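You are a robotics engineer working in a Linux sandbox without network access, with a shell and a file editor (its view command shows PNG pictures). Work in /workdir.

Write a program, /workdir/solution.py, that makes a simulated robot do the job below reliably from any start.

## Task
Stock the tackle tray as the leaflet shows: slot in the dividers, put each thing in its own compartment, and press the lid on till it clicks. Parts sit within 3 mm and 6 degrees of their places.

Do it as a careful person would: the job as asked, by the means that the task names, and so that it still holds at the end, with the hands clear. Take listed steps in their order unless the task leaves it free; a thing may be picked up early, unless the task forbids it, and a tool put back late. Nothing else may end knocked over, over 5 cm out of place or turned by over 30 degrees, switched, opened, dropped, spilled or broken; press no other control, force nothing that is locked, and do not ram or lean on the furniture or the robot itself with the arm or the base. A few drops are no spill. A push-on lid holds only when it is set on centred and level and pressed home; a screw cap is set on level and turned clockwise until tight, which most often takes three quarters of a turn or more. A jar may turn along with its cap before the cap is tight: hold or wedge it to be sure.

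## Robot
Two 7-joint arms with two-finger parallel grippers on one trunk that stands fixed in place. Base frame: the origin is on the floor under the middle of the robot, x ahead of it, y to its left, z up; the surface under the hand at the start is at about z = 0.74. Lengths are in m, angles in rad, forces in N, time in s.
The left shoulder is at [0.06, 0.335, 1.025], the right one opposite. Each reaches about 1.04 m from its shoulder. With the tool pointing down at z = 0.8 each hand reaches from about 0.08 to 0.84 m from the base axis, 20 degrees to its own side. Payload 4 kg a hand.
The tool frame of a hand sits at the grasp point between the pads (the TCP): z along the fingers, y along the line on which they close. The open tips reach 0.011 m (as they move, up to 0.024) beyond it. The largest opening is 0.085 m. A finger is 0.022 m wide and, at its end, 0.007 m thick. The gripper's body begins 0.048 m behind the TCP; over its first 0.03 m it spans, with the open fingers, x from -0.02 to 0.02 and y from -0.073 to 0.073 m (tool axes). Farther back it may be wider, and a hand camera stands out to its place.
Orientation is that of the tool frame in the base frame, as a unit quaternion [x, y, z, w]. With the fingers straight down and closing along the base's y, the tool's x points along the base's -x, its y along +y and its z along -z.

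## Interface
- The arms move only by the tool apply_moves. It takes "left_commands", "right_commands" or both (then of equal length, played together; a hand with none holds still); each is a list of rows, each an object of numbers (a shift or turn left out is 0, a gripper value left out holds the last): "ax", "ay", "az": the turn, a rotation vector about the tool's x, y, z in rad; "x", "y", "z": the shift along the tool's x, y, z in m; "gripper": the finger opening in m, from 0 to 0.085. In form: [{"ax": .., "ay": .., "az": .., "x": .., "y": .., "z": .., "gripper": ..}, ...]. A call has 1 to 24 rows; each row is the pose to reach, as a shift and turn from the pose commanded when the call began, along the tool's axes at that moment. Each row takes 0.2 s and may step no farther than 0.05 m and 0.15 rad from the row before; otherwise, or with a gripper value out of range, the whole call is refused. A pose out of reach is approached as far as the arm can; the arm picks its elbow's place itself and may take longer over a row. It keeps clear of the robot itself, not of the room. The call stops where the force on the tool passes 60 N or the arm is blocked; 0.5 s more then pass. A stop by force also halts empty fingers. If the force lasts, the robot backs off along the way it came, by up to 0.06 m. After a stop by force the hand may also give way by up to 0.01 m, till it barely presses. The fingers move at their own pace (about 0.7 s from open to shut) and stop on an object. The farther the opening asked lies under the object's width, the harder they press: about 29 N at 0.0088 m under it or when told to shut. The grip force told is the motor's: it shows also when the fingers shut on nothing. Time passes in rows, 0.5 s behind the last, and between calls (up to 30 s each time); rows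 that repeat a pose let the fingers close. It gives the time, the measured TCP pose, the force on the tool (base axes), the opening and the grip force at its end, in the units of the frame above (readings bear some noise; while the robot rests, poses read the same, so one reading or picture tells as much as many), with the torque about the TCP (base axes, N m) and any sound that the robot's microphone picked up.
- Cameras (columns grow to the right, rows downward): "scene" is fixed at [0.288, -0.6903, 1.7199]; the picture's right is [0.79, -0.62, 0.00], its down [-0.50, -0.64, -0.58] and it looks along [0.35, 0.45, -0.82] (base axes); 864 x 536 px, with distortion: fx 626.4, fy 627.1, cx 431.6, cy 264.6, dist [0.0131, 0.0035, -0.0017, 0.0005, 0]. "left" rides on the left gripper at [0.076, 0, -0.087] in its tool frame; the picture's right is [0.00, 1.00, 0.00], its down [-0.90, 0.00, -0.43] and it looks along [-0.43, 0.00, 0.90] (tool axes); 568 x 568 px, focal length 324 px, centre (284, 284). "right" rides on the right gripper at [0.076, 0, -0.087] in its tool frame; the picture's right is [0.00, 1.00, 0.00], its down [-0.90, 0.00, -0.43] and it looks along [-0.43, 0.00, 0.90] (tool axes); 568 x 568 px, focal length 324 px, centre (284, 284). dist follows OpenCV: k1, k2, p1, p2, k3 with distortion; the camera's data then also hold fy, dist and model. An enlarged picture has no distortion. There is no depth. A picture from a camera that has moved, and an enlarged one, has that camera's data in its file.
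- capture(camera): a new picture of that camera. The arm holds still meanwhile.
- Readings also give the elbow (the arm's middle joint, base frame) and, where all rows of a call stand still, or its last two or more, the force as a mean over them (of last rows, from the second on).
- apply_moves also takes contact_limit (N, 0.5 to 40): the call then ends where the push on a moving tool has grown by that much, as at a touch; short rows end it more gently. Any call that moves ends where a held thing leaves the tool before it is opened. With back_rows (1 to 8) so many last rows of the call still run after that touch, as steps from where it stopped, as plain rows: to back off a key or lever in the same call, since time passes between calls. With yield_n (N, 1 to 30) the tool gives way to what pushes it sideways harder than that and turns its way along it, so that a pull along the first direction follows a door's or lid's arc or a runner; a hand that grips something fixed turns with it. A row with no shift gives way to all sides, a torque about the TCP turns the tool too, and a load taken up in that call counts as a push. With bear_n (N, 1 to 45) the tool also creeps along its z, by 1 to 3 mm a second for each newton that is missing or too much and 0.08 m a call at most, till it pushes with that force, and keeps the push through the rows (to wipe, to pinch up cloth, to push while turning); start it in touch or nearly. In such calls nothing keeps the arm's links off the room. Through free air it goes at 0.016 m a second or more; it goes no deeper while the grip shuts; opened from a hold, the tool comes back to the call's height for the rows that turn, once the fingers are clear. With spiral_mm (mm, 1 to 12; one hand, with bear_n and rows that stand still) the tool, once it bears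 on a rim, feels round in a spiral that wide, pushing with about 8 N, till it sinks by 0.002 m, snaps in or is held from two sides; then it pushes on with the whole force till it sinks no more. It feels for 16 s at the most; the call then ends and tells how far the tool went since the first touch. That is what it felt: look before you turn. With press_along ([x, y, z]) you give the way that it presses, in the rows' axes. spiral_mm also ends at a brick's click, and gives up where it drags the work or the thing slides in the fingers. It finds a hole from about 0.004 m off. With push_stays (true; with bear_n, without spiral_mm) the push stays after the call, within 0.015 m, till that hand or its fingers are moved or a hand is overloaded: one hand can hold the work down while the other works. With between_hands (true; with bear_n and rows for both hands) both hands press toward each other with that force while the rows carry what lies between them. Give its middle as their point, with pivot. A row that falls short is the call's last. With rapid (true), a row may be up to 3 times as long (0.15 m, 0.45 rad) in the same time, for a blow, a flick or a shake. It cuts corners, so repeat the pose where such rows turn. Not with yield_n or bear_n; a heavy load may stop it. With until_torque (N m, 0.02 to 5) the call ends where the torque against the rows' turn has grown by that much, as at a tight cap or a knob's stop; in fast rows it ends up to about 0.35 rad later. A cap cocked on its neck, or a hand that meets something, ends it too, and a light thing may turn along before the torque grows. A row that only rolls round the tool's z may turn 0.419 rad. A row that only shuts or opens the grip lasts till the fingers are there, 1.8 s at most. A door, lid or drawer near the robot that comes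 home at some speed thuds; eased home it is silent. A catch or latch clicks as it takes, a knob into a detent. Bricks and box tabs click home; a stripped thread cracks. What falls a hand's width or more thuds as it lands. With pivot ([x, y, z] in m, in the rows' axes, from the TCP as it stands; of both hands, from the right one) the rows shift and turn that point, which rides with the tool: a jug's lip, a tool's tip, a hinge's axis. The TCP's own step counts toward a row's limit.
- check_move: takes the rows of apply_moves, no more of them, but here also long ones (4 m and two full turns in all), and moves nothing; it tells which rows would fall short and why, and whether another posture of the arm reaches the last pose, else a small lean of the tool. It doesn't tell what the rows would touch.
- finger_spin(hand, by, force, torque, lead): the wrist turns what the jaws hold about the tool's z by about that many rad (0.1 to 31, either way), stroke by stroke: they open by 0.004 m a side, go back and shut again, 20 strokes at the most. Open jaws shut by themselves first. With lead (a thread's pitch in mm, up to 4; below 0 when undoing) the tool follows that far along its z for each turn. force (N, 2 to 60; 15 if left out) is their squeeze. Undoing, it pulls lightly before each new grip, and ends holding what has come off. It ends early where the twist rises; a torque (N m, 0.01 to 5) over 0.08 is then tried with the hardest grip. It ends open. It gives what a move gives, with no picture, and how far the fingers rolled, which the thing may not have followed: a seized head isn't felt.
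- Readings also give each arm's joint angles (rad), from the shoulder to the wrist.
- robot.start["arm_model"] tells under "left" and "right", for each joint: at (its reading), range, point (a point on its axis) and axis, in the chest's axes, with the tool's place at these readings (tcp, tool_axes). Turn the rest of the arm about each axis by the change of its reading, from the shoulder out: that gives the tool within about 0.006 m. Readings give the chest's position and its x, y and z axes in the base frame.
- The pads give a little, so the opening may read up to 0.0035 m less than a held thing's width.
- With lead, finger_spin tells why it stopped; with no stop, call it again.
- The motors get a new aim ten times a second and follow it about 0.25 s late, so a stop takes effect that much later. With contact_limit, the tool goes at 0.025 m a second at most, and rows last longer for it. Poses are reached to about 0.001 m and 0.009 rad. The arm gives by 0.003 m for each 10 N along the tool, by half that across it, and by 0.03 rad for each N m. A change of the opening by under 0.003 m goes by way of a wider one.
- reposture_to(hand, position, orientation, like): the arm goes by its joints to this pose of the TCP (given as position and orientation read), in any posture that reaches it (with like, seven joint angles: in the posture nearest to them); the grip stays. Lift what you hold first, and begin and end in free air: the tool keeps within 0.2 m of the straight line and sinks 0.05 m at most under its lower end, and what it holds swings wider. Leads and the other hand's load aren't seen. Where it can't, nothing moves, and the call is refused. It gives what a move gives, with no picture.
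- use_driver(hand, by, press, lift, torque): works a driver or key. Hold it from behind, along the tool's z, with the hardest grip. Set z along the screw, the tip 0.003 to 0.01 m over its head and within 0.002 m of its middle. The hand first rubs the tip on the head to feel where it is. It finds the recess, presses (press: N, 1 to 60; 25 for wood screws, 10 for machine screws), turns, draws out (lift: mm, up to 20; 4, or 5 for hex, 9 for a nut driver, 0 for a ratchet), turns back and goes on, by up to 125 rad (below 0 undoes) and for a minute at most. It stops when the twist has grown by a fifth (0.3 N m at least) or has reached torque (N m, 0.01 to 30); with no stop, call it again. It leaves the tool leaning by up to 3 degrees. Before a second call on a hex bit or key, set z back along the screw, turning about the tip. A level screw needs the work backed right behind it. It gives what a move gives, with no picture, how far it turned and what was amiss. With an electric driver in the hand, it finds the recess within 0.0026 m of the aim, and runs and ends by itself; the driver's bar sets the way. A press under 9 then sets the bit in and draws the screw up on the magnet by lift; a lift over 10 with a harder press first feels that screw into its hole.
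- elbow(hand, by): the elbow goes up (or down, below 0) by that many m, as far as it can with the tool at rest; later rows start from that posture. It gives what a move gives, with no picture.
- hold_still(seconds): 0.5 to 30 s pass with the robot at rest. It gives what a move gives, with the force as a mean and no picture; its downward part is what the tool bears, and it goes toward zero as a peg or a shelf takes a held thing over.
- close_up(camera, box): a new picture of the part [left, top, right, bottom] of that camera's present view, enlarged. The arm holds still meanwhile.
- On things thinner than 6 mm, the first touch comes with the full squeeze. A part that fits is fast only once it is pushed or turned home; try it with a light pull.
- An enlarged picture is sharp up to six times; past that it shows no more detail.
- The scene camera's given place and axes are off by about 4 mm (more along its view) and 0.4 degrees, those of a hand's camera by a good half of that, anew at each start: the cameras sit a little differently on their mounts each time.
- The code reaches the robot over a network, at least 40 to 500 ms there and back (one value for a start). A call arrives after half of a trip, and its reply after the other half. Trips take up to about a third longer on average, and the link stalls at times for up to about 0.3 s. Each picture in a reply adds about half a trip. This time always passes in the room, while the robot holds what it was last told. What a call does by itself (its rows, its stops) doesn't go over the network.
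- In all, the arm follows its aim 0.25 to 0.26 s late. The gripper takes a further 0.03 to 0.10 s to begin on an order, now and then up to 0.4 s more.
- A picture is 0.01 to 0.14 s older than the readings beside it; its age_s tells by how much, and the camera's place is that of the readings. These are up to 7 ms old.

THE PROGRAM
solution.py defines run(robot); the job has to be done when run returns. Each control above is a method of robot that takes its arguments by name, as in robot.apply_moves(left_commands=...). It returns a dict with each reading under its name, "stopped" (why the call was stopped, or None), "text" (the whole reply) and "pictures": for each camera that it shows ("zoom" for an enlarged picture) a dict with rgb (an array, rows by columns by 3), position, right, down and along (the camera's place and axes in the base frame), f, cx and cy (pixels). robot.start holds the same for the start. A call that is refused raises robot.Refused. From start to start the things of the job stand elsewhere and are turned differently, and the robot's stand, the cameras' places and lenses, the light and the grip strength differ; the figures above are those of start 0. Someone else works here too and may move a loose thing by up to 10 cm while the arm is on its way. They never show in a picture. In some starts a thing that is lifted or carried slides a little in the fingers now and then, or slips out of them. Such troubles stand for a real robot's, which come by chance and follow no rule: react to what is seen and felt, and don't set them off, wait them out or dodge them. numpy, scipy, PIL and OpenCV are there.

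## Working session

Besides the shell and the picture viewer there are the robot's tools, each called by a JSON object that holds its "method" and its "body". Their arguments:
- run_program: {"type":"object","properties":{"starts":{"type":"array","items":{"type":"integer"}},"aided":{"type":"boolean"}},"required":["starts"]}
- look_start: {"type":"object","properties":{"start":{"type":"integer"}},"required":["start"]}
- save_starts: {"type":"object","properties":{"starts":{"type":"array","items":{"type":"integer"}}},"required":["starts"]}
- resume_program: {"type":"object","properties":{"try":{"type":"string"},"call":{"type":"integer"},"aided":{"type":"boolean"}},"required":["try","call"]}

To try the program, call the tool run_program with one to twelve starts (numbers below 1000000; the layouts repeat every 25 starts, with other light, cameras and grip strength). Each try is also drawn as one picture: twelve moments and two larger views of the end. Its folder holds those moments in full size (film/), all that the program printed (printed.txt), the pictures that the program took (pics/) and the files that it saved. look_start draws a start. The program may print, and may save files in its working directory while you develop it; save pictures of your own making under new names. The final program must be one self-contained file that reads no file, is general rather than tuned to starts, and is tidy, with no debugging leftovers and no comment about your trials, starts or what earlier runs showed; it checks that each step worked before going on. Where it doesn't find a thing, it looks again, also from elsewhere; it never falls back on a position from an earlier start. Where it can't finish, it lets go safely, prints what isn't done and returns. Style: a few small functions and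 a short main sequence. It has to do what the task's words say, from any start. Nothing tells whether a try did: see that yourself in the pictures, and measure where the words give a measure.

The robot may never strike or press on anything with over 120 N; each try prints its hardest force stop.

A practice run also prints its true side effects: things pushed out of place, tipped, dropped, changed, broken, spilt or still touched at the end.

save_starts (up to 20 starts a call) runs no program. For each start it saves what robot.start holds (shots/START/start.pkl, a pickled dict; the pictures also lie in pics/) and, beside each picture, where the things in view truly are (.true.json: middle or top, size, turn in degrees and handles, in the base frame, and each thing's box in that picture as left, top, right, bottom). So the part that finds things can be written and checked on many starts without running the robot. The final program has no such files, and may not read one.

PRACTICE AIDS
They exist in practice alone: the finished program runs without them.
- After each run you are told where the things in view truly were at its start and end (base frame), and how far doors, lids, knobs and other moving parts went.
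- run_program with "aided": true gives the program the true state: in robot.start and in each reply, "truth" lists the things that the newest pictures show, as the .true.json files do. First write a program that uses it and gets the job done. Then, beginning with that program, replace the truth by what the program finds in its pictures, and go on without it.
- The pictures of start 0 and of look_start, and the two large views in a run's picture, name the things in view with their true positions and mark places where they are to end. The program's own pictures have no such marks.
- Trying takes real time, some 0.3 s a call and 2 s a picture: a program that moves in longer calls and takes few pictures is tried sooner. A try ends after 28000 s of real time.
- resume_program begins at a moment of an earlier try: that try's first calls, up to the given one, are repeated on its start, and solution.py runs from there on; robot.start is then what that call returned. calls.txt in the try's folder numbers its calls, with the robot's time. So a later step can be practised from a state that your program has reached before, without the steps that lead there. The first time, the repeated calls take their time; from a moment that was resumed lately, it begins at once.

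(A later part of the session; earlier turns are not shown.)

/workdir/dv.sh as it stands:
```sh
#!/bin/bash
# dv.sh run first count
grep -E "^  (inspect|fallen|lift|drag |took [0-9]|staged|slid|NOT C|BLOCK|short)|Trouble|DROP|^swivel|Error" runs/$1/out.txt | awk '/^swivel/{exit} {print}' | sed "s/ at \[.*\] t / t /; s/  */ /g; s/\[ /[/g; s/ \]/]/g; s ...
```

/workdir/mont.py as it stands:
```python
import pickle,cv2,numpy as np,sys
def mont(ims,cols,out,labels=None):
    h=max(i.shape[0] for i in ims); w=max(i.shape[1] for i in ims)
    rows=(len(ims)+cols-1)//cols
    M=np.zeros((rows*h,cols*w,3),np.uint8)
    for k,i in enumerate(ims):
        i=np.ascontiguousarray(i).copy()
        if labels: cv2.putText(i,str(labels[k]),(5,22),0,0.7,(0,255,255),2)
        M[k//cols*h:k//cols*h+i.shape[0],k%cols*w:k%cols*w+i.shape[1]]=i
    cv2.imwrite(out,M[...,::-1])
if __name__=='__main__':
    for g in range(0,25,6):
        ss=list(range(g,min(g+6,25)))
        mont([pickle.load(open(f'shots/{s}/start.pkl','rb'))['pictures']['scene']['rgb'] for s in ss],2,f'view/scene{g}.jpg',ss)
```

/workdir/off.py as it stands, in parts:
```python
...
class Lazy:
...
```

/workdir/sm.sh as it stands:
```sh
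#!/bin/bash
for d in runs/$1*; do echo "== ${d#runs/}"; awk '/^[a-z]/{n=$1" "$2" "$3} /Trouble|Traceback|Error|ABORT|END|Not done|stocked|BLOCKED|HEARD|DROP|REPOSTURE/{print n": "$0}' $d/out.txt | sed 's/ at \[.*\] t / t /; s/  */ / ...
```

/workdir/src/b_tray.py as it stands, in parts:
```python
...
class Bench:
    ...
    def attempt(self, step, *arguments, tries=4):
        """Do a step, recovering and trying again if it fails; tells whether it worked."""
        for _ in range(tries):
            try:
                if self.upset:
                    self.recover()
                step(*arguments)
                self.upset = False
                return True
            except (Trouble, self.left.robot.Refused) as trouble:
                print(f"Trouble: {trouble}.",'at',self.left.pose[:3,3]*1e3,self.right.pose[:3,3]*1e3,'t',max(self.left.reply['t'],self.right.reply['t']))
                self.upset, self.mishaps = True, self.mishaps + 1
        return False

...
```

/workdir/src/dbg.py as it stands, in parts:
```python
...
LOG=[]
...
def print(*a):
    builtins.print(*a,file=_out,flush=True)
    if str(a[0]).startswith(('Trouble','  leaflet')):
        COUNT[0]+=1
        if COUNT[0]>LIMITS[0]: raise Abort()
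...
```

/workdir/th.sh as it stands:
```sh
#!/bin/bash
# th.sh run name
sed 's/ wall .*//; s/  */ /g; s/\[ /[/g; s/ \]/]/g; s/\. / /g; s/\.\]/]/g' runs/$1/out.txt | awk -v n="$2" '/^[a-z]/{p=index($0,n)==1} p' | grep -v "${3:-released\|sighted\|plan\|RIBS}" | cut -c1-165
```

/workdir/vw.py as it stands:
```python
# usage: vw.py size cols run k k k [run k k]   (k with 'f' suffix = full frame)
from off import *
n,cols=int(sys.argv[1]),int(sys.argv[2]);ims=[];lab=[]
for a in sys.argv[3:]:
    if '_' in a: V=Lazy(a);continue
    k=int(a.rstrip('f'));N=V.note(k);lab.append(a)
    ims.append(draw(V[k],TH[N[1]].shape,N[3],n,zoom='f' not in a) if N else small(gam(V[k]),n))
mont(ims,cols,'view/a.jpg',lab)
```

{"method": "run_program", "body": {"starts": [9,23,111,150,152,153,155,157,160,166,170,172]}}

```text
start 9: the program ran to its end; ended at 1279 s after 647 calls; force stops 0; side effects: none; picture: runs/034_start9/film.png
truly, at the start (base frame, m): divider middle [0.52, -0.154, 0.767], turned 0.0 degrees; divider middle [0.52, -0.19, 0.767], turned 0.0 degrees; divider middle [0.52, -0.226, 0.767], turned 0.0 degrees; divider middle [0.52, -0.262, 0.767], turned 0.0 degrees; divider middle [0.52, -0.298, 0.767], turned 0.0 degrees; divider middle [0.52, -0.334, 0.767], turned 0.0 degrees; divider middle [0.52, -0.37, 0.767], turned 0.0 degrees; divider middle [0.52, -0.406, 0.767], turned 0.0 degrees; blue minnow lure middle [0.721, 0.076, 0.758], turned 65.0 degrees; pink minnow lure middle [0.833, 0.04, 0.748], turned 77.0 degrees; red crankbait middle [0.585, 0.056, 0.759], turned -5.0 degrees; yellow crankbait middle [0.611, -0.068, 0.759], turned 108.0 degrees; green crankbait middle [0.722, -0.066, 0.759], turned -81.0 degrees; round bobber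 middle [0.669, 0.162, 0.756], turned 129.0 degrees; round bobber middle [0.528, -0.113, 0.766], turned 159.0 degrees; bell sinker middle [0.567, 0.132, 0.752], turned 45.0 degrees
truly, at the end (base frame, m): divider middle [0.63, -0.189, 0.771], turned 0.0 degrees; divider middle [0.63, -0.234, 0.771], turned 0.0 degrees; divider middle [0.69, -0.234, 0.771], turned 0.0 degrees; divider middle [0.629, -0.278, 0.771], turned 0.0 degrees; divider middle [0.751, -0.279, 0.771], turned 0.0 degrees; divider middle [0.56, -0.358, 0.761], turned -1.0 degrees; divider middle [0.63, -0.324, 0.771], turned 0.0 degrees; divider middle [0.69, -0.323, 0.771], turned 0.0 degrees; blue minnow lure middle [0.721, 0.076, 0.758], turned 65.0 degrees; pink minnow lure middle [0.833, 0.04, 0.748], turned 77.0 degrees; red crankbait middle [0.585, 0.056, 0.759], turned -5.0 degrees; yellow crankbait middle [0.611, -0.068, 0.759], turned 108.0 degrees; green crankbait middle [0.722, -0.066, 0.759], turned -81.0 degrees; round bobber middle [0.669, 0.162, 0.756], turned 129.0 degrees; round bobber middle [0.528, -0.113, 0.766], turned 159.0 degrees; bell sinker middle [0.567, 0.132, 0.752], turned 45.0 degrees

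start 23: the program ran to its end; ended at 1765 s after 844 calls; force stops 0; side effects: none; picture: runs/034_start23/film.png
truly, at the start (base frame, m): divider middle [0.47, 0.046, 0.767], turned 0.0 degrees; divider middle [0.47, 0.01, 0.767], turned 0.0 degrees; divider middle [0.47, -0.026, 0.767], turned 0.0 degrees; divider middle [0.47, -0.062, 0.767], turned 0.0 degrees; divider middle [0.47, -0.098, 0.767], turned 0.0 degrees; divider middle [0.47, -0.134, 0.767], turned 0.0 degrees; divider middle [0.47, -0.17, 0.767], turned 0.0 degrees; divider middle [0.47, -0.206, 0.767], turned 0.0 degrees; blue minnow lure middle [0.52, 0.264, 0.758], turned -176.0 degrees; pink minnow lure middle [0.698, 0.152, 0.758], turned 2.0 degrees; red crankbait middle [0.525, 0.364, 0.749], turned 156.0 degrees; yellow crankbait middle [0.553, 0.133, 0.759], turned -24.0 degrees; green crankbait middle [0.783, 0.262, 0.75], turned 14.0 degrees; round bobber middle [0.672, 0.318, 0.766], turned 110.0 degrees; round bobber middle [0.563, 0.186, 0.766], turned -2.0 degrees; bell sinker middle [0.388, 0.005, 0.749], turned 30.0 degrees
truly, at the end (base frame, m): divider middle [0.574, 0.011, 0.771], turned -1.0 degrees; divider middle [0.574, -0.034, 0.771], turned -1.0 degrees; divider middle [0.635, -0.034, 0.771], turned 0.0 degrees; divider middle [0.574, -0.079, 0.771], turned 0.0 degrees; divider middle [0.694, -0.08, 0.771], turned 0.0 degrees; divider middle [0.573, -0.123, 0.771], turned 0.0 degrees; divider middle [0.633, -0.124, 0.771], turned 0.0 degrees; divider middle [0.572, -0.168, 0.771], turned -1.0 degrees; blue minnow lure middle [0.696, -0.01, 0.762], turned -91.0 degrees; pink minnow lure middle [0.695, -0.146, 0.762], turned -91.0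 degrees; red crankbait middle [0.635, 0.011, 0.763], turned -90.0 degrees; yellow crankbait middle [0.635, -0.078, 0.763], turned -90.0 degrees; green crankbait middle [0.634, -0.168, 0.763], turned -90.0 degrees; round bobber middle [0.573, 0.034, 0.77], turned -134.0 degrees; round bobber middle [0.574, -0.012, 0.77], turned 43.0 degrees; bell sinker middle [0.574, -0.102, 0.766], turned -112.0 degrees

start 111: the program ran to its end; ended at 1157 s after 604 calls; force stops 0; side effects: none; picture: runs/034_start111/film.png
truly, at the start (base frame, m): divider middle [0.52, -0.004, 0.767], turned 0.0 degrees; divider middle [0.52, -0.04, 0.767], turned 0.0 degrees; divider middle [0.52, -0.076, 0.767], turned 0.0 degrees; divider middle [0.52, -0.112, 0.767], turned 0.0 degrees; divider middle [0.52, -0.148, 0.767], turned 0.0 degrees; divider middle [0.52, -0.184, 0.767], turned 0.0 degrees; divider middle [0.52, -0.22, 0.767], turned 0.0 degrees; divider middle [0.52, -0.256, 0.767], turned 0.0 degrees; blue minnow lure middle [0.831, 0.114, 0.753], turned 154.0 degrees; pink minnow lure middle [0.639, 0.293, 0.748], turned -157.0 degrees; red crankbait middle [0.502, 0.307, 0.749], turned 46.0 degrees; yellow crankbait middle [0.711, 0.169, 0.759], turned 96.0 degrees; green crankbait middle [0.519, 0.087, 0.759], turned -170.0 degrees; round bobber middle [0.447, 0.316, 0.753], turned -69.0 degrees; round bobber middle [0.438, -0.014, 0.754], turned 94.0 degrees; bell sinker middle [0.772, 0.056, 0.762], turned 81.0 degrees
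truly, at the end (base frame, m): divider middle [0.626, -0.022, 0.771], turned -1.0 degrees; divider middle [0.625, -0.066, 0.771], turned -1.0 degrees; divider middle [0.685, -0.067, 0.771], turned -1.0 degrees; divider middle [0.624, -0.111, 0.771], turned -1.0 degrees; divider middle [0.745, -0.113, 0.771], turned -1.0 degrees; divider middle [0.622, -0.189, 0.771], turned -32.0 degrees; divider middle [0.623, -0.156, 0.771], turned -1.0 degrees; divider middle [0.684, -0.157, 0.771], turned -1.0 degrees; blue minnow lure middle [0.832, 0.114, 0.753], turned 154.0 degrees; pink minnow lure middle [0.639, 0.293, 0.748], turned -157.0 degrees; red crankbait middle [0.502, 0.307, 0.749], turned 46.0 degrees; yellow crankbait middle [0.711, 0.169, 0.759], turned 96.0 degrees; green crankbait middle [0.519, 0.087, 0.759], turned -170.0 degrees; round bobber middle [0.447, 0.316, 0.753], turned -69.0 degrees; round bobber middle [0.438, -0.014, 0.754], turned 94.0 degrees; bell sinker middle [0.772, 0.056, 0.762], turned 81.0 degrees

start 150: the program ran to its end; ended at 1011 s after 553 calls; force stops 0; side effects: none; picture: runs/034_start150/film.png
truly, at the start (base frame, m): divider middle [0.52, -0.004, 0.767], turned 0.0 degrees; divider middle [0.52, -0.04, 0.767], turned 0.0 degrees; divider middle [0.52, -0.076, 0.767], turned 0.0 degrees; divider middle [0.52, -0.112, 0.767], turned 0.0 degrees; divider middle [0.52, -0.148, 0.767], turned 0.0 degrees; divider middle [0.52, -0.184, 0.767], turned 0.0 degrees; divider middle [0.52, -0.22, 0.767], turned 0.0 degrees; divider middle [0.52, -0.256, 0.767], turned 0.0 degrees; blue minnow lure middle [0.773, 0.104, 0.758], turned 105.0 degrees; pink minnow lure middle [0.587, 0.156, 0.758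], turned 27.0 degrees; red crankbait middle [0.594, 0.288, 0.749], turned -25.0 degrees; yellow crankbait middle [0.487, 0.293, 0.749], turned 1.0 degrees; green crankbait middle [0.713, 0.263, 0.759], turned -68.0 degrees; round bobber middle [0.467, 0.144, 0.766], turned 32.0 degrees; round bobber middle [0.622, 0.047, 0.766], turned -171.0 degrees; bell sinker middle [0.545, 0.069, 0.762], turned 113.0 degrees
truly, at the end (base frame, m): divider middle [0.626, -0.039, 0.771], turned 0.0 degrees; divider middle [0.625, -0.084, 0.771], turned 0.0 degrees; divider middle [0.686, -0.084, 0.771], turned -1.0 degrees; divider middle [0.625, -0.129, 0.771], turned 0.0 degrees; divider middle [0.746, -0.129, 0.771], turned 0.0 degrees; divider middle [0.627, -0.286, 0.751], turned 1.0 degrees; divider middle [0.625, -0.173, 0.771], turned 0.0 degrees; divider middle [0.685, -0.174, 0.771], turned 0.0 degrees; blue minnow lure middle [0.773, 0.104, 0.758], turned 105.0 degrees; pink minnow lure middle [0.587, 0.156, 0.758], turned 27.0 degrees; red crankbait middle [0.594, 0.288, 0.749], turned -25.0 degrees; yellow crankbait middle [0.487, 0.293, 0.749], turned 1.0 degrees; round bobber middle [0.467, 0.144, 0.766], turned 32.0 degrees; round bobber middle [0.622, 0.047, 0.766], turned -171.0 degrees; bell sinker middle [0.545, 0.069, 0.762], turned 113.0 degrees; bell sinker middle [0.442, -0.08, 0.752], turned -171.0 degrees

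start 152: the program ran to its end; ended at 1403 s after 754 calls; force stops 0; side effects: none; picture: runs/034_start152/film.png
truly, at the start (base frame, m): divider middle [0.57, -0.104, 0.767], turned 0.0 degrees; divider middle [0.57, -0.14, 0.767], turned 0.0 degrees; divider middle [0.57, -0.176, 0.767], turned 0.0 degrees; divider middle [0.57, -0.212, 0.767], turned 0.0 degrees; divider middle [0.57, -0.248, 0.767], turned 0.0 degrees; divider middle [0.57, -0.284, 0.767], turned 0.0 degrees; divider middle [0.57, -0.32, 0.767], turned 0.0 degrees; divider middle [0.57, -0.356, 0.767], turned 0.0 degrees; blue minnow lure middle [0.874, 0.081, 0.755], turned -163.0 degrees; pink minnow lure middle [0.813, -0.025, 0.758], turned 8.0 degrees; red crankbait middle [0.619, 0.213, 0.749], turned 61.0 degrees; yellow crankbait middle [0.532, -0.048, 0.759], turned 168.0 degrees; green crankbait middle [0.608, -0.055, 0.759], turned 78.0 degrees; round bobber middle [0.619, 0.051, 0.766], turned 85.0 degrees; round bobber middle [0.81, 0.035, 0.766], turned -64.0 degrees; bell sinker middle [0.913, 0.027, 0.752], turned 52.0 degrees
truly, at the end (base frame, m): divider middle [0.667, -0.138, 0.771], turned 0.0 degrees; divider middle [0.667, -0.183, 0.771], turned 0.0 degrees; divider middle [0.727, -0.183, 0.771], turned 0.0 degrees; divider middle [0.667, -0.228, 0.771], turned 0.0 degrees; divider middle [0.788, -0.228, 0.771], turned 0.0 degrees; divider middle [0.667, -0.272, 0.771], turned 0.0 degrees; divider middle [0.728, -0.272, 0.771], turned 0.0 degrees; divider middle [0.666, -0.317, 0.771], turned 0.0 degrees; blue minnow lure middle [0.786, -0.159, 0.762], turned -91.0 degrees; pink minnow lure middle [0.788, -0.294, 0.762], turned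 -91.0 degrees; red crankbait middle [0.727, -0.138, 0.763], turned -90.0 degrees; yellow crankbait middle [0.726, -0.227, 0.763], turned -90.0 degrees; green crankbait middle [0.728, -0.315, 0.763], turned -89.0 degrees; round bobber middle [0.666, -0.161, 0.77], turned -63.0 degrees; round bobber middle [0.668, -0.116, 0.77], turned -138.0 degrees; bell sinker middle [0.667, -0.251, 0.766], turned -26.0 degrees

start 153: the program ran to its end; ended at 1300 s after 642 calls; force stops 0; side effects: none; picture: runs/034_start153/film.png
truly, at the start (base frame, m): divider middle [0.47, -0.004, 0.767], turned 0.0 degrees; divider middle [0.47, -0.04, 0.767], turned 0.0 degrees; divider middle [0.47, -0.076, 0.767], turned 0.0 degrees; divider middle [0.47, -0.112, 0.767], turned 0.0 degrees; divider middle [0.47, -0.148, 0.767], turned 0.0 degrees; divider middle [0.47, -0.184, 0.767], turned 0.0 degrees; divider middle [0.47, -0.22, 0.767], turned 0.0 degrees; divider middle [0.47, -0.256, 0.767], turned 0.0 degrees; blue minnow lure middle [0.736, 0.14, 0.758], turned -54.0 degrees; pink minnow lure middle [0.536, 0.072, 0.758], turned 68.0 degrees; red crankbait middle [0.627, 0.291, 0.752], turned -83.0 degrees; yellow crankbait middle [0.731, 0.259, 0.759], turned -114.0 degrees; green crankbait middle [0.539, 0.311, 0.749], turned 32.0 degrees; round bobber middle [0.415, 0.232, 0.766], turned 47.0 degrees; round bobber middle [0.47, 0.231, 0.766], turned -24.0 degrees; bell sinker middle [0.663, 0.162, 0.762], turned -12.0 degrees
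truly, at the end (base frame, m): divider middle [0.571, -0.039, 0.771], turned 0.0 degrees; divider middle [0.571, -0.084, 0.771], turned 0.0 degrees; divider middle [0.632, -0.084, 0.771], turned 0.0 degrees; divider middle [0.571, -0.129, 0.771], turned 0.0 degrees; divider middle [0.693, -0.129, 0.771], turned 0.0 degrees; divider middle [0.571, -0.174, 0.771], turned 0.0 degrees; divider middle [0.632, -0.174, 0.771], turned 0.0 degrees; divider middle [0.571, -0.219, 0.771], turned 0.0 degrees; blue minnow lure middle [0.693, -0.06, 0.762], turned -89.0 degrees; pink minnow lure middle [0.692, -0.196, 0.762], turned -91.0 degrees; red crankbait middle [0.632, -0.038, 0.763], turned -88.0 degrees; yellow crankbait middle [0.631, -0.128, 0.763], turned -91.0 degrees; green crankbait middle [0.631, -0.218, 0.763], turned -90.0 degrees; round bobber middle [0.571, -0.062, 0.77], turned 122.0 degrees; round bobber middle [0.571, -0.017, 0.77], turned 52.0 degrees; bell sinker middle [0.571, -0.107, 0.766], turned -176.0 degrees

start 155: the program ran to its end; ended at 1485 s after 767 calls; force stops 0; side effects: none; picture: runs/034_start155/film.png
truly, at the start (base frame, m): divider middle [0.52, 0.046, 0.767], turned 0.0 degrees; divider middle [0.52, 0.01, 0.767], turned 0.0 degrees; divider middle [0.52, -0.026, 0.767], turned 0.0 degrees; divider middle [0.52, -0.062, 0.767], turned 0.0 degrees; divider middle [0.52, -0.098, 0.767], turned 0.0 degrees; divider middle [0.52, -0.134, 0.767], turned 0.0 degrees; divider middle [0.52, -0.17, 0.767], turned 0.0 degrees; divider middle [0.52, -0.206, 0.767], turned 0.0 degrees; blue minnow lure middle [0.763, 0.166, 0.758], turned 85.0 degrees; pink minnow lure middle [0.662, 0.182, 0.758],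 turned -9.0 degrees; red crankbait middle [0.723, 0.305, 0.759], turned -62.0 degrees; yellow crankbait middle [0.865, 0.186, 0.749], turned 83.0 degrees; green crankbait middle [0.631, 0.352, 0.749], turned -151.0 degrees; round bobber middle [0.713, 0.094, 0.766], turned -23.0 degrees; round bobber middle [0.462, 0.095, 0.766], turned -79.0 degrees; bell sinker middle [0.462, 0.001, 0.762], turned -178.0 degrees
truly, at the end (base frame, m): divider middle [0.626, 0.011, 0.771], turned -1.0 degrees; divider middle [0.625, -0.034, 0.771], turned 179.0 degrees; divider middle [0.686, -0.035, 0.771], turned -1.0 degrees; divider middle [0.624, -0.078, 0.771], turned -1.0 degrees; divider middle [0.745, -0.081, 0.771], turned -1.0 degrees; divider middle [0.624, -0.123, 0.771], turned -1.0 degrees; divider middle [0.684, -0.124, 0.771], turned -1.0 degrees; divider middle [0.623, -0.168, 0.771], turned -1.0 degrees; blue minnow lure middle [0.748, -0.013, 0.762], turned -92.0 degrees; pink minnow lure middle [0.745, -0.147, 0.762], turned -91.0 degrees; red crankbait middle [0.686, 0.009, 0.763], turned -92.0 degrees; yellow crankbait middle [0.684, -0.078, 0.763], turned -91.0 degrees; green crankbait middle [0.683, -0.168, 0.763], turned -91.0 degrees; round bobber middle [0.625, -0.012, 0.77], turned 115.0 degrees; round bobber middle [0.626, 0.033, 0.77], turned 87.0 degrees; bell sinker middle [0.625, -0.056, 0.766], turned -43.0 degrees

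start 157: the program ran to its end; ended at 675 s after 324 calls; force stops 0; side effects: none; picture: runs/034_start157/film.png
truly, at the start (base frame, m): divider middle [0.47, 0.046, 0.767], turned 0.0 degrees; divider middle [0.47, 0.01, 0.767], turned 0.0 degrees; divider middle [0.47, -0.026, 0.767], turned 0.0 degrees; divider middle [0.47, -0.062, 0.767], turned 0.0 degrees; divider middle [0.47, -0.098, 0.767], turned 0.0 degrees; divider middle [0.47, -0.134, 0.767], turned 0.0 degrees; divider middle [0.47, -0.17, 0.767], turned 0.0 degrees; divider middle [0.47, -0.206, 0.767], turned 0.0 degrees; blue minnow lure middle [0.481, 0.366, 0.748], turned 122.0 degrees; pink minnow lure middle [0.695, 0.167, 0.758], turned -136.0 degrees; red crankbait middle [0.664, 0.316, 0.759], turned 57.0 degrees; yellow crankbait middle [0.425, 0.169, 0.759], turned -70.0 degrees; green crankbait middle [0.58, 0.102, 0.759], turned 2.0 degrees; round bobber middle [0.562, 0.222, 0.766], turned -47.0 degrees; round bobber middle [0.506, 0.085, 0.766], turned -24.0 degrees; bell sinker middle [0.458, 0.081, 0.762], turned -56.0 degrees
truly, at the end (base frame, m): divider middle [0.507, 0.023, 0.761], turned 0.0 degrees; divider middle [0.583, 0.021, 0.771], turned 1.0 degrees; divider middle [0.583, -0.025, 0.771], turned 1.0 degrees; divider middle [0.644, -0.023, 0.771], turned -179.0 degrees; divider middle [0.584, -0.069, 0.771], turned 1.0 degrees; divider middle [0.588, -0.099, 0.755], turned 89.0 degrees; divider middle [0.47, -0.17, 0.767], turned 0.0 degrees; divider middle [0.47, -0.206, 0.767], turned 0.0 degrees; blue minnow lure middle [0.481, 0.366, 0.748], turned 122.0 degrees; pink minnow lure middle [0.695, 0.167, 0.758], turned -136.0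 degrees; red crankbait middle [0.664, 0.316, 0.759], turned 57.0 degrees; yellow crankbait middle [0.425, 0.169, 0.759], turned -70.0 degrees; green crankbait middle [0.58, 0.102, 0.759], turned 2.0 degrees; round bobber middle [0.562, 0.222, 0.766], turned -47.0 degrees; round bobber middle [0.506, 0.085, 0.766], turned -24.0 degrees; bell sinker middle [0.458, 0.081, 0.762], turned -56.0 degrees

start 160: the program ran to its end; ended at 1607 s after 820 calls; force stops 0; side effects: none; picture: runs/034_start160/film.png
truly, at the start (base frame, m): divider middle [0.47, -0.004, 0.767], turned 0.0 degrees; divider middle [0.47, -0.04, 0.767], turned 0.0 degrees; divider middle [0.47, -0.076, 0.767], turned 0.0 degrees; divider middle [0.47, -0.112, 0.767], turned 0.0 degrees; divider middle [0.47, -0.148, 0.767], turned 0.0 degrees; divider middle [0.47, -0.184, 0.767], turned 0.0 degrees; divider middle [0.47, -0.22, 0.767], turned 0.0 degrees; divider middle [0.47, -0.256, 0.767], turned 0.0 degrees; blue minnow lure middle [0.725, 0.097, 0.758], turned 56.0 degrees; pink minnow lure middle [0.52, 0.3, 0.753], turned 91.0 degrees; red crankbait middle [0.734, 0.258, 0.759], turned 116.0 degrees; yellow crankbait middle [0.427, 0.033, 0.759], turned 180.0 degrees; green crankbait middle [0.418, 0.288, 0.749], turned -165.0 degrees; round bobber middle [0.572, 0.131, 0.766], turned 30.0 degrees; round bobber middle [0.611, 0.302, 0.753], turned 155.0 degrees; bell sinker middle [0.622, 0.101, 0.762], turned -119.0 degrees
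truly, at the end (base frame, m): divider middle [0.572, -0.039, 0.771], turned -1.0 degrees; divider middle [0.571, -0.084, 0.771], turned -1.0 degrees; divider middle [0.631, -0.085, 0.771], turned -1.0 degrees; divider middle [0.57, -0.129, 0.771], turned -2.0 degrees; divider middle [0.691, -0.132, 0.771], turned -1.0 degrees; divider middle [0.569, -0.174, 0.771], turned -1.0 degrees; divider middle [0.629, -0.175, 0.771], turned -1.0 degrees; divider middle [0.568, -0.219, 0.771], turned -1.0 degrees; blue minnow lure middle [0.693, -0.061, 0.762], turned -91.0 degrees; pink minnow lure middle [0.691, -0.198, 0.762], turned -91.0 degrees; red crankbait middle [0.632, -0.041, 0.763], turned -90.0 degrees; yellow crankbait middle [0.631, -0.129, 0.763], turned -91.0 degrees; green crankbait middle [0.629, -0.219, 0.763], turned -92.0 degrees; round bobber middle [0.571, -0.061, 0.77], turned -77.0 degrees; round bobber middle [0.573, -0.017, 0.77], turned 58.0 degrees; bell sinker middle [0.57, -0.107, 0.766], turned -46.0 degrees

start 166: the program ran to its end; ended at 1265 s after 585 calls; force stops 0; side effects: bobber on the floor; picture: runs/034_start166/film.png
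truly, at the start (base frame, m): divider middle [0.52, -0.154, 0.767], turned 0.0 degrees; divider middle [0.52, -0.19, 0.767], turned 0.0 degrees; divider middle [0.52, -0.226, 0.767], turned 0.0 degrees; divider middle [0.52, -0.262, 0.767], turned 0.0 degrees; divider middle [0.52, -0.298, 0.767], turned 0.0 degrees; divider middle [0.52, -0.334, 0.767], turned 0.0 degrees; divider middle [0.52, -0.37, 0.767], turned 0.0 degrees; divider middle [0.52, -0.406, 0.767], turned 0.0 degrees; blue minnow lure middle [0.67, 0.09, 0.758], turned 94.0 degrees; pink minnow lure middle [0.732, -0.091, 0.758], turned -30.0 degrees; red crankbait middle [0.496, -0.06, 0.759], turned -160.0 degrees; yellow crankbait middle [0.561, 0.168, 0.749], turned -158.0 degrees; green crankbait middle [0.829, 0.0, 0.749], turned -117.0 degrees; round bobber middle [0.737, 0.137, 0.756], turned -163.0 degrees; round bobber middle [0.48, 0.143, 0.754], turned 22.0 degrees; bell sinker middle [0.604, 0.115, 0.762], turned -179.0 degrees
truly, at the end (base frame, m): divider middle [0.624, -0.187, 0.771], turned -1.0 degrees; divider middle [0.623, -0.232, 0.771], turned -1.0 degrees; divider middle [0.684, -0.232, 0.771], turned -1.0 degrees; divider middle [0.623, -0.277, 0.771], turned 0.0 degrees; divider middle [0.745, -0.277, 0.771], turned 0.0 degrees; divider middle [0.623, -0.322, 0.771], turned -1.0 degrees; divider middle [0.683, -0.322, 0.771], turned 0.0 degrees; divider middle [0.622, -0.366, 0.771], turned 0.0 degrees; blue minnow lure middle [0.67, 0.09, 0.758], turned 94.0 degrees; pink minnow lure middle [0.732, -0.091, 0.758], turned -30.0 degrees; red crankbait middle [0.496, -0.06, 0.759], turned -160.0 degrees; yellow crankbait middle [0.561, 0.168, 0.749], turned -158.0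 degrees; green crankbait middle [0.829, 0.0, 0.749], turned -117.0 degrees; round bobber middle [0.737, 0.137, 0.756], turned -163.0 degrees; round bobber middle [0.436, 0.052, 0.013], turned -172.0 degrees; bell sinker middle [0.623, -0.255, 0.766], turned 91.0 degrees

start 170: the program ran to its end; ended at 1787 s after 792 calls; force stops 0; side effects: none; picture: runs/034_start170/film.png
truly, at the start (base frame, m): divider middle [0.52, 0.046, 0.767], turned 0.0 degrees; divider middle [0.52, 0.01, 0.767], turned 0.0 degrees; divider middle [0.52, -0.026, 0.767], turned 0.0 degrees; divider middle [0.52, -0.062, 0.767], turned 0.0 degrees; divider middle [0.52, -0.098, 0.767], turned 0.0 degrees; divider middle [0.52, -0.134, 0.767], turned 0.0 degrees; divider middle [0.52, -0.17, 0.767], turned 0.0 degrees; divider middle [0.52, -0.206, 0.767], turned 0.0 degrees; blue minnow lure middle [0.446, 0.147, 0.748], turned -93.0 degrees; pink minnow lure middle [0.817, 0.198, 0.756], turned 157.0 degrees; red crankbait middle [0.586, 0.11, 0.759], turned -149.0 degrees; yellow crankbait middle [0.463, -0.05, 0.759], turned 84.0 degrees; green crankbait middle [0.669, 0.291, 0.759], turned 98.0 degrees; round bobber middle [0.513, 0.133, 0.766], turned -87.0 degrees; round bobber middle [0.621, 0.183, 0.766], turned -11.0 degrees; bell sinker middle [0.577, 0.213, 0.762], turned 28.0 degrees
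truly, at the end (base frame, m): divider middle [0.616, 0.009, 0.771], turned 1.0 degrees; divider middle [0.617, -0.035, 0.771], turned 1.0 degrees; divider middle [0.678, -0.035, 0.771], turned 1.0 degrees; divider middle [0.679, -0.124, 0.771], turned 1.0 degrees; divider middle [0.618, -0.08, 0.771], turned 1.0 degrees; divider middle [0.74, -0.078, 0.771], turned 1.0 degrees; divider middle [0.619, -0.125, 0.771], turned 1.0 degrees; divider middle [0.619, -0.17, 0.771], turned 1.0 degrees; blue minnow lure middle [0.74, -0.01, 0.762], turned -90.0 degrees; pink minnow lure middle [0.741, -0.144, 0.762], turned -89.0 degrees; red crankbait middle [0.677, 0.012, 0.763], turned -87.0 degrees; yellow crankbait middle [0.679, -0.078, 0.763], turned -89.0 degrees; green crankbait middle [0.681, -0.168, 0.763], turned -89.0 degrees; round bobber middle [0.616, 0.032, 0.77], turned 47.0 degrees; round bobber middle [0.616, -0.013, 0.77], turned 50.0 degrees; bell sinker middle [0.618, -0.057, 0.766], turned 45.0 degrees

start 172: the program ran to its end; ended at 1852 s after 806 calls; force stops 0; side effects: none; picture: runs/034_start172/film.png
truly, at the start (base frame, m): divider middle [0.47, -0.104, 0.767], turned 0.0 degrees; divider middle [0.47, -0.14, 0.767], turned 0.0 degrees; divider middle [0.47, -0.176, 0.767], turned 0.0 degrees; divider middle [0.47, -0.212, 0.767], turned 0.0 degrees; divider middle [0.47, -0.248, 0.767], turned 0.0 degrees; divider middle [0.47, -0.284, 0.767], turned 0.0 degrees; divider middle [0.47, -0.32, 0.767], turned 0.0 degrees; divider middle [0.47, -0.356, 0.767], turned 0.0 degrees; blue minnow lure middle [0.793, 0.014, 0.751], turned -158.0 degrees; pink minnow lure middle [0.635, -0.026, 0.758], turned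 135.0 degrees; red crankbait middle [0.715, 0.159, 0.759], turned -81.0 degrees; yellow crankbait middle [0.597, 0.138, 0.759], turned 121.0 degrees; green crankbait middle [0.52, 0.118, 0.759], turned -17.0 degrees; round bobber middle [0.662, 0.1, 0.766], turned -36.0 degrees; round bobber middle [0.418, -0.051, 0.766], turned 83.0 degrees; bell sinker middle [0.785, 0.099, 0.752], turned -27.0 degrees
truly, at the end (base frame, m): divider middle [0.579, -0.137, 0.771], turned -1.0 degrees; divider middle [0.579, -0.182, 0.771], turned -1.0 degrees; divider middle [0.639, -0.182, 0.771], turned -1.0 degrees; divider middle [0.579, -0.226, 0.771], turned -1.0 degrees; divider middle [0.7, -0.228, 0.771], turned -1.0 degrees; divider middle [0.578, -0.271, 0.771], turned -1.0 degrees; divider middle [0.639, -0.272, 0.771], turned -1.0 degrees; divider middle [0.578, -0.316, 0.771], turned -1.0 degrees; blue minnow lure middle [0.701, -0.16, 0.762], turned -91.0 degrees; pink minnow lure middle [0.7, -0.293, 0.762], turned -91.0 degrees; red crankbait middle [0.642, -0.138, 0.763], turned -93.0 degrees; yellow crankbait middle [0.639, -0.227, 0.763], turned -90.0 degrees; green crankbait middle [0.638, -0.316, 0.763], turned -90.0 degrees; round bobber middle [0.58, -0.159, 0.77], turned 23.0 degrees; round bobber middle [0.58, -0.115, 0.77], turned -22.0 degrees; bell sinker middle [0.58, -0.205, 0.766], turned -103.0 degrees
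```

```bash
cd /workdir; ./sm.sh 034 | sed 's/divider \([0-9]\) :/d\1:/; s/Trouble: //' | cut -c1-110
```

```text
== 034_start111
: REPOSTURE left [1.955, -0.442, 2.347, 1.662, 0.332, 1.178, -0.262]
d5: DROP 6 [107.07 -57.4 70. ]
d5: let fall. t 249.9
d5: what was held slipped out. t 352.9
d5: what was held slipped out. t 357.8
d5: the divider does not go into its slot. t 459.0
d7: the divider does not go into its slot. t 639.4
d7: what was held slipped out. t 744.4
d7: the fingers took no proper hold. t 803.3
d7: the fingers met something. t 938.3
d7: the fingers met something. t 990.7
d7: the fallen divider could not be taken. t 1137.4
d7: Not done: 1 of the dividers, the tackle and the lid.
d7: END wall 1689
== 034_start150
d3: what was held slipped out. t 188.0
d4: what was held slipped out. t 262.5
d5: DROP 8 [107.49 -86.36 70. ]
d5: let fall. t 341.5
d7: the fingers met something. t 546.5
d7: the divider does not go into its slot. t 634.1
d7: the fingers met something. t 715.1
d7: the fingers met something. t 779.4
d7: the divider does not go into its slot. t 873.2
d7: the divider does not go into its slot. t 977.3
d7: Not done: 1 of the dividers, the tackle and the lid.
d7: END wall 1575
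== 034_start152
green crankbait 12: the green crankbait has moved. t 807.1
lid : HEARD ['heard: snap'] 1391.4
lid : The tray is stocked and its lid has clicked on.
lid : END wall 2099
== 034_start153
: REPOSTURE left [1.948, -0.445, 2.339, 1.66, 0.337, 1.185, -0.264]
lid : HEARD ['heard: snap'] 1285.8
lid : Not done: the exact placing of the first bobber and the exact placing of the second bobber and the exact
lid : END wall 1932
== 034_start155
: REPOSTURE left [1.937, -0.45, 2.311, 1.665, 0.36, 1.185, -0.293]
d1: DROP 2 [102.08 -84.67 70. ]
d1: let fall. t 107.8
d1: the fingers met something. t 202.7
d1: the fingers met something. t 243.8
lid : HEARD ['heard: snap'] 1473.3
lid : Not done: the exact placing of the red crankbait and the exact placing of the first bobber and the exact
lid : END wall 2102
== 034_start157
d0: what was held slipped out. t 85.0
d2: DROP 4 [171.46 -62.9 70. ]
d2: let fall. t 184.6
d4: what was held slipped out. t 363.1
d4: the fingers met something. t 403.9
d4: the fingers met something. t 444.6
d4: the fingers took no proper hold. t 494.0
d4: the fingers took no proper hold. t 581.0
d4: the fingers took no proper hold. t 658.2
d4: Not done: 4 of the dividers, the tackle and the lid.
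d4: END wall 998
== 034_start160
d0: DROP 1 [100.99 -86.62 70. ]
d0: let fall. t 75.8
second sinker 12: REPOSTURE left [-0.225, 0.38, 0.503, 1.651, 2.946, -1.164, -2.934]
green crankbait 12: what was held slipped out. t 1000.3
lid : HEARD ['heard: snap'] 1595.2
lid : The tray is stocked and its lid has clicked on.
lid : END wall 2276
== 034_start166
: REPOSTURE right [2.016, -0.415, 2.45, 1.662, 0.283, 1.168, -0.213]
second bobber 12: HEARD ['heard: thud, thud'] 681.0
second bobber 12: what was held slipped out. t 681.0
second bobber 12: ABORT
second bobber 12: END wall 1895
== 034_start170
d2: BLOCKED [0.01 0.86 3.31] []
blue minnow 27: the fingers took no proper hold. t 1474.3
lid : HEARD ['heard: snap'] 1772.4
lid : The tray is stocked and its lid has clicked on.
lid : END wall 2507
== 034_start172
blue minnow inf: the fingers met something. t 1408.9
lid : HEARD ['heard: snap'] 1838.5
lid : The tray is stocked and its lid has clicked on.
lid : END wall 2560
== 034_start23
: REPOSTURE left [2.03, -0.414, 2.473, 1.658, 0.271, 1.168, -0.201]
second sinker 12: REPOSTURE left [-1.262, 0.59, -1.077, 1.613, -2.611, -1.274, 2.656]
first sinker 12: what was held slipped out. t 673.1
second bobber 12: what was held slipped out. t 744.5
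lid : HEARD ['heard: snap'] 1752.7
lid : The tray is stocked and its lid has clicked on.
lid : END wall 2531
== 034_start9
: REPOSTURE right [2.061, -0.405, 2.513, 1.655, 0.257, 1.169, -0.188]
d4: what was held slipped out. t 200.4
d5: DROP 7 [109.36 -42.94 70. ]
d5: let fall. t 265.4
d7: the fallen divider could not be taken. t 556.1
d7: the fallen divider could not be taken. t 725.8
d7: the fallen divider could not be taken. t 903.8
d7: the fingers met something. t 1034.3
d7: what was held slipped out. t 1091.9
d7: the fallen divider could not be taken. t 1260.3
d7: Not done: 1 of the dividers, the tackle and the lid.
d7: END wall 1917
```

```bash
cd /workdir && grep -h "Trouble: what was held" runs/034*/out.txt | cut -c1-140; for r in 9 150; do echo == $r; ./dv.sh 034_start$r 1 60; done
```

```text
Trouble: what was held slipped out. at [690.8 164.3 994.5] [ 632.9 -213.7  781.8] t 352.9
Trouble: what was held slipped out. at [421.8 572.9 981.7] [ 632.5 -213.1  812.4] t 357.8
Trouble: what was held slipped out. at [ 691.8  185.8 1000.6] [ 626.5 -228.3  844. ] t 744.4
Trouble: what was held slipped out. at [690.  162.8 995. ] [ 621.2 -131.   858.3] t 188.0
Trouble: what was held slipped out. at [690.5 162.7 994.6] [ 630.9 -138.1  861. ] t 262.5
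Trouble: what was held slipped out. at [640.6 212.4 996.2] [574.8  11.7 853.6] t 85.0
Trouble: what was held slipped out. at [640.4 210.8 993.9] [691.9 -77.4 855.3] t 363.1
Trouble: what was held slipped out. at [434.4 292.3 811.8] [ 637.7 -425.2  994.8] t 1000.3
Trouble: what was held slipped out. at [511.2  -1.3 846.6] [ 646.1 -570.8  993.5] t 681.0
Trouble: what was held slipped out. at [437.9 233.4 845. ] [ 629.5 -371.8  996.6] t 673.1
Trouble: what was held slipped out. at [584.1 188.9 845.4] [ 629.1 -371.1  995.9] t 744.5
Trouble: what was held slipped out. at [688.1  14.2 993.9] [ 654.2 -287.5  861.9] t 200.4
Trouble: what was held slipped out. at [687.6   7.5 995.4] [ 549.9 -346.   786.2] t 1091.9
== 9
Trouble: what was held slipped out. t 200.4
 DROP 7 [109.36 -42.94 70.]
Trouble: let fall. t 265.4
 inspect right [76, 77] [559.2 -357.7 761.7] [142.91 0.61 -0.63] tilt 143 moved [12.92 1.73 -0.34] [0.93 1.1 0.56 1.2]
 fallen 27.4 0.0573 [560. -363. 787.] [-90. -1. 13.]
 lift 23.4 0.0573 [559. -362. 788.] [85. -4. -15.]
 drag right -0.3 0.0028 [559. -358. 797.] [0. 0. 0.] [4.88 24.52 0.] 0.0 [-0.34 0.84 -5.89] [0.2 0.7 0.5]
 slid [0.22 -0.02 -17.3] [-0.7 0.7 0.9] []
 inspect right [78, 79] [559.2 -358.1 761.1] [144.18 -0.45 -0.97] tilt 144 moved [-0.04 -0.33 -0.57] [0.57 1.2 0.95 1.19]
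 fallen 28.3 0.0573 [559. -364. 786.] [-91. -1. 14.]
 lift 24.4 0.0573 [558. -363. 787.] [84. -3. -16.]
 drag right -0.3 0.0028 [559. -358. 796.] [-1. 0. 0.] [4.88 24.52 0.] 0.0 [-1.7 0.48 -4.84] [0.3 -0.5 0.6]
 slid [0.52 -0.32 -17.5] [-0.1 -0.1 0.1] []
 slid [0.32 -0.62 -17.5] [1.4 -0.7 2.2] []
 slid [-0.48 -0.12 -17.5] [1.6 -0.7 3.1] []
 inspect right [80, 81] [559.4 -358.5 761.4] [146.61 -0.28 -3.19] tilt 147 moved [0.23 -0.43 0.31] [0.61 1.2 0.95 1.18]
 fallen 29.9 0.0573 [560. -366. 786.] [-91. -2. 17.]
 lift 26.0 0.0573 [559. -364. 788.] [83. -2. -18.]
 drag right -0.3 0.0028 [559. -359. 797.] [-1. 0. 0.] [9.57 23.1 0.] 0.0 [1.87 2.41 -8.08] [0. 0.1 1.2]
 slid [-0.27 -0.2 -14.9] [0.1 -2. 6.3] []
 inspect right [82, 83] [559.7 -359.3 761.5] [148.71 -0.89 -4.71] tilt 149 moved [0.26 -0.77 0.05] [0.64 1.2 0.96 1.19]
 fallen 31.3 0.0573 [561. -367. 786.] [-92. -3. 19.]
 lift 27.4 0.0573 [560. -366. 787.] [83. -0. -20.]
 drag right -0.3 0.0028 [560. -359. 797.] [-2. 0. 0.] [4.88 24.52 0.] 0.0 [0.21 -0.02 -5.9] [0.3 0.2 1.7]
 slid [-0.18 -0.32 -16.9] [-0.3 0.7 0.6] []
 inspect right [84, 85] [559.2 -358.9 761.3] [146.2 -0.72 -3.01] tilt 146 moved [-0.46 0.37 -0.15] [0.61 1.21 0.95 1.19]
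Trouble: the fallen divider could not be taken. t 556.1
 inspect right [96, 97] [559.2 -358.8 761.5] [145.97 -0.2 -3.38] tilt 146 moved [12.65 0.51 -0.48] [0.95 1.09 0.6 1.21]
 fallen 29.7 0.0573 [560. -366. 786.] [-91. -2. 16.]
 lift 25.8 0.0573 [559. -364. 788.] [83. -1. -18.]
 drag right -0.3 0.0028 [559. -359. 797.] [-1. 0. 0.] [4.88 24.52 0.] 0.0 [-0.2 0.09 -6.23] [0.2 0.5 0.3]
 slid [0.52 0.18 -16.9] [-0.3 0.3 0.6] []
 inspect right [98, 99] [559.3 -359.3 761.4] [147.8 -0.62 -4.26] tilt 148 moved [0.15 -0.48 -0.07] [0.63 1.21 0.96 1.19]
 fallen 30.8 0.0573 [560. -367. 786.] [-91. -3. 18.]
 lift 26.9 0.0573 [560. -366. 787.] [83. -1. -19.]
 drag right -0.3 0.0028 [559. -359. 797.] [-1. 0. 0.] [4.88 24.52 0.] 0.0 [0.45 0.46 -6.38] [0.2 0.9 0.2]
 slid [-0.18 -0.42 -16.5] [0.4 0.1 1.3] []
 inspect right [100, 101] [559.2 -358.9 761.4] [145.15 -1.26 -2.67] tilt 145 moved [-0.13 0.39 -0.08] [0.59 1.21 0.95 1.19]
 fallen 29.1 0.0573 [560. -365. 786.] [-92. -2. 15.]
 lift 25.1 0.0573 [559. -364. 788.] [83. -2. -17.]
 drag right -0.3 0.0028 [559. -359. 797.] [-2. 0. 0.] [4.88 24.52 0.] 0.0 [0.28 1.38 -6.6] [0.1 0.4 0.8]
 slid [0.12 0.58 -16.3] [-0.8 -0.7 3.3] []
 inspect right [102, 103] [559.4 -358.9 761.1] [145.95 -1.74 -2.64] tilt 146 moved [0.2 0. -0.22] [0.58 1.18 0.95 1.19]
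 fallen 29.5 0.0573 [560. -366. 786.] [-92. -2. 16.]
 lift 25.6 0.0573 [559. -364. 787.] [82. -2. -18.]
 drag right -0.3 0.0028 [559. -359. 797.] [-2. 0. 0.] [4.88 24.52 0.] 0.0 [-0.02 -3.42 -3.53] [-0.2 -0.1 1.1]
 slid [0.02 -0.12 -17.5] [-0.5 0.3 1.1] []
 inspect right [104, 105] [559.2 -357.9 761.3] [142.79 -1.25 -0.34] tilt 143 moved [-0.26 0.94 0.17] [0.56 1.2 0.93 1.17]
Trouble: the fallen divider could not be taken. t 725.8
 inspect right [116, 117] [558.9 -358. 761.3] [143.16 -0.6 -1.28] tilt 143 moved [12.24 1.83 -0.68] [0.93 1.1 0.56 1.2]
 fallen 27.9 0.0573 [559. -364. 787.] [-91. -1. 13.]
 lift 24.0 0.0573 [558. -362. 788.] [84. -3. -15.]
 drag right -0.3 0.0028 [559. -358. 797.] [-1. 0. 0.] [9.57 23.1 0.] 0.0 [-1.76 1.32 -6.19] [-0.3 1.5 -0.6]
 slid [0.53 -1.3 -16.7] [0.9 -0.5 -0.5] []
 slid [-0.67 0.2 -16.9] [-0.3 0.8 3.4] []
 slid [0.83 0.1 -16.8] [-0.4 -0.6 3.2] []
 slid [0.43 -0.3 -16.7] [1.1 1.1 2.7] []
 inspect right [118, 119] [559.2 -358.9 761.7] [145.55 -1.13 -3.12] tilt 146 moved [0.3 -0.85 0.35] [0.6 1.21 0.95 1.18]
 fallen 29.2 0.0573 [560. -366. 787.] [-92. -2. 15.]
 lift 25.2 0.0573 [559. -364. 788.] [83. -2. -17.]
== 150
Trouble: what was held slipped out. t 188.0
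Trouble: what was held slipped out. t 262.5
 DROP 8 [107.49 -86.36 70.]
Trouble: let fall. t 341.5
 inspect right [84, 85] [627.9 -288.4 751.4] [-0.87 1.24 0.17] tilt 2 moved [2.19 2.94 -10.6] [0.54 1.12 0.9 1.19]
 fallen 9.1 0.0573 [628. -306. 769.] [-90. -1. 45.]
Trouble: the fingers met something. t 546.5
 inspect right [97, 98] [627.8 -288.3 750.8] [-1.99 0.35 0.04] tilt 2 moved [1.8 2.37 -11.21] [0.58 1.06 0.92 1.19]
 fallen 8.7 0.0573 [628. -306. 769.] [-90. -0. 44.]
 took 56.3 [-1.39 -1.66 -3.36 5.83 7.07 -1.23] [-0.9 0.1 4.6]
Trouble: the divider does not go into its slot. t 634.1
 inspect right [125, 126] [629. -287.3 751.9] [3.89 1.4 0.53] tilt 4 moved [1.48 2.51 -10.09] [0.5 1.07 0.89 1.15]
 fallen 9.8 0.0573 [630. -305. 768.] [-89. -1. 46.]
Trouble: the fingers met something. t 715.1
 inspect right [138, 139] [629.3 -287.5 752.3] [5.12 1.59 0.45] tilt 5 moved [2.33 2.56 -9.68] [0.5 1.07 0.89 1.11]
 fallen 9.9 0.0573 [630. -306. 768.] [-89. -2. 47.]
Trouble: the fingers met something. t 779.4
 inspect right [151, 152] [628.6 -287.4 752.7] [-0.06 9.46 -178.84] tilt 6 moved [1.33 2.55 -9.3] [0.49 1.05 0.85 1.12]
 fallen 8.2 0.0573 [629. -304. 769.] [-89. 0. 44.]
 took 56.5 [0.36 -1.04 -4.44 0.38 -1.3 0.55] [0.2 0.1 2.4]
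Trouble: the divider does not go into its slot. t 873.2
 inspect right [179, 180] [629.4 -286.8 753.7] [12.76 0.02 0.42] tilt 13 moved [1.74 3.11 -8.32] [0.47 1.02 0.88 1.01]
 fallen 8.9 0.0573 [629. -304. 768.] [-90. 0. 47.]
 took 56.4 [-0.21 0.41 -4.5 1.5 -2.37 0.79] [-0.6 0.2 2.3]
Trouble: the divider does not go into its slot. t 977.3
```

```bash
cd /workdir && ./th.sh 034_start166 "second bobber" | head -12 | cut -c1-170; python - <<'E'
from off import *
V=Lazy('034_start166');ks=[k for k in range(len(V.LOG)) if V.LOG[k][1]['focal']<330 and 300<V.LOG[k][1]['t']<420]
print([(k,V.LOG[k][1]['t']) for k in ks][-12:])
E
grep leaflet runs/034_start166/out.txt | head -3; grep -n " 6[78][0-9]\.\| 68[0-9]" runs/034_start166/calls.txt | head -5 | cut -c1-200
```

```text
second bobber 12 0 t 647
 inspect left [96, 97] [479.5 140.5 753.5] [-30.89 89.76 136.7] tilt 69 moved [0.05 -0.67 -0.09] [0.78 1.09 0.77 1.14]
 move left 4.4 0.043 pick [477 153 766] [-79 0 -46] put [623 -203 784] [90 -0 23]
 track [98] [0.24 -0.33 0.01 -0 0.09 -0.17] [0.76 1.05]
 took 27.8 [0.34 0.29 -0.04 -0.53 -0.86 2.93] [-0.4 -0.3 0.3]
 HEARD ['heard: thud, thud'] 681.0
Trouble: what was held slipped out at [511.2 -1.3 846.6] [646.1 -570.8 993.5] t 681.0
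second bobber 12 1 t 681
 inspect right [101, 102] [497.7 5 763.7] [-163.35 13.22 -13.57] tilt 162 moved [-14.44 16.48 3.7] [-0.35 0.69 -0.35 0.46]
 leaflet 0.16500000000000004 0.18899999999999995 [103]
 leaflet 0.16600000000000004 0.18799999999999994 [104, 105, 106, 107, 108, 109, 110, 111, 112, 113]
second bobber 12 2 t 765
[(51, 308.2), (52, 311.6), (54, 327.4), (57, 344.4), (58, 348.1), (59, 357.6), (60, 360.2), (61, 362.7), (62, 365.2), (63, 367.4)]
  leaflet 0.16500000000000004 0.18899999999999995 [58, 59, 60, 61, 62, 63]
  leaflet 0.16500000000000004 0.18899999999999995 [103]
  leaflet 0.16600000000000004 0.18799999999999994 [104, 105, 106, 107, 108, 109, 110, 111, 112, 113]
358:358 671.1 s apply_moves
359:359 672.2 s apply_moves
360:360 673.4 s apply_moves
361:361 673.6 s capture
362:362 676.1 s apply_moves
```

```bash
cd /workdir && sed -n 362,368p runs/034_start166/calls.txt | cut -c1-300; python vw.py 450 3 034_start166 58f 59f 98f; grep -h -B3 "Trouble: what was held" runs/0{16,19,20,21,34}*/out.txt | grep -E "took|Trouble" | paste - - | sed 's/  */ /g' | awk '{print}' | cut -c1-200 | wc -l
```

```text
362 676.1 s apply_moves
363 677.6 s apply_moves
364 681.0 s apply_moves
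365 685.2 s apply_moves
366 688.4 s apply_moves
367 691.9 s apply_moves
368 692.1 s capture
53
```

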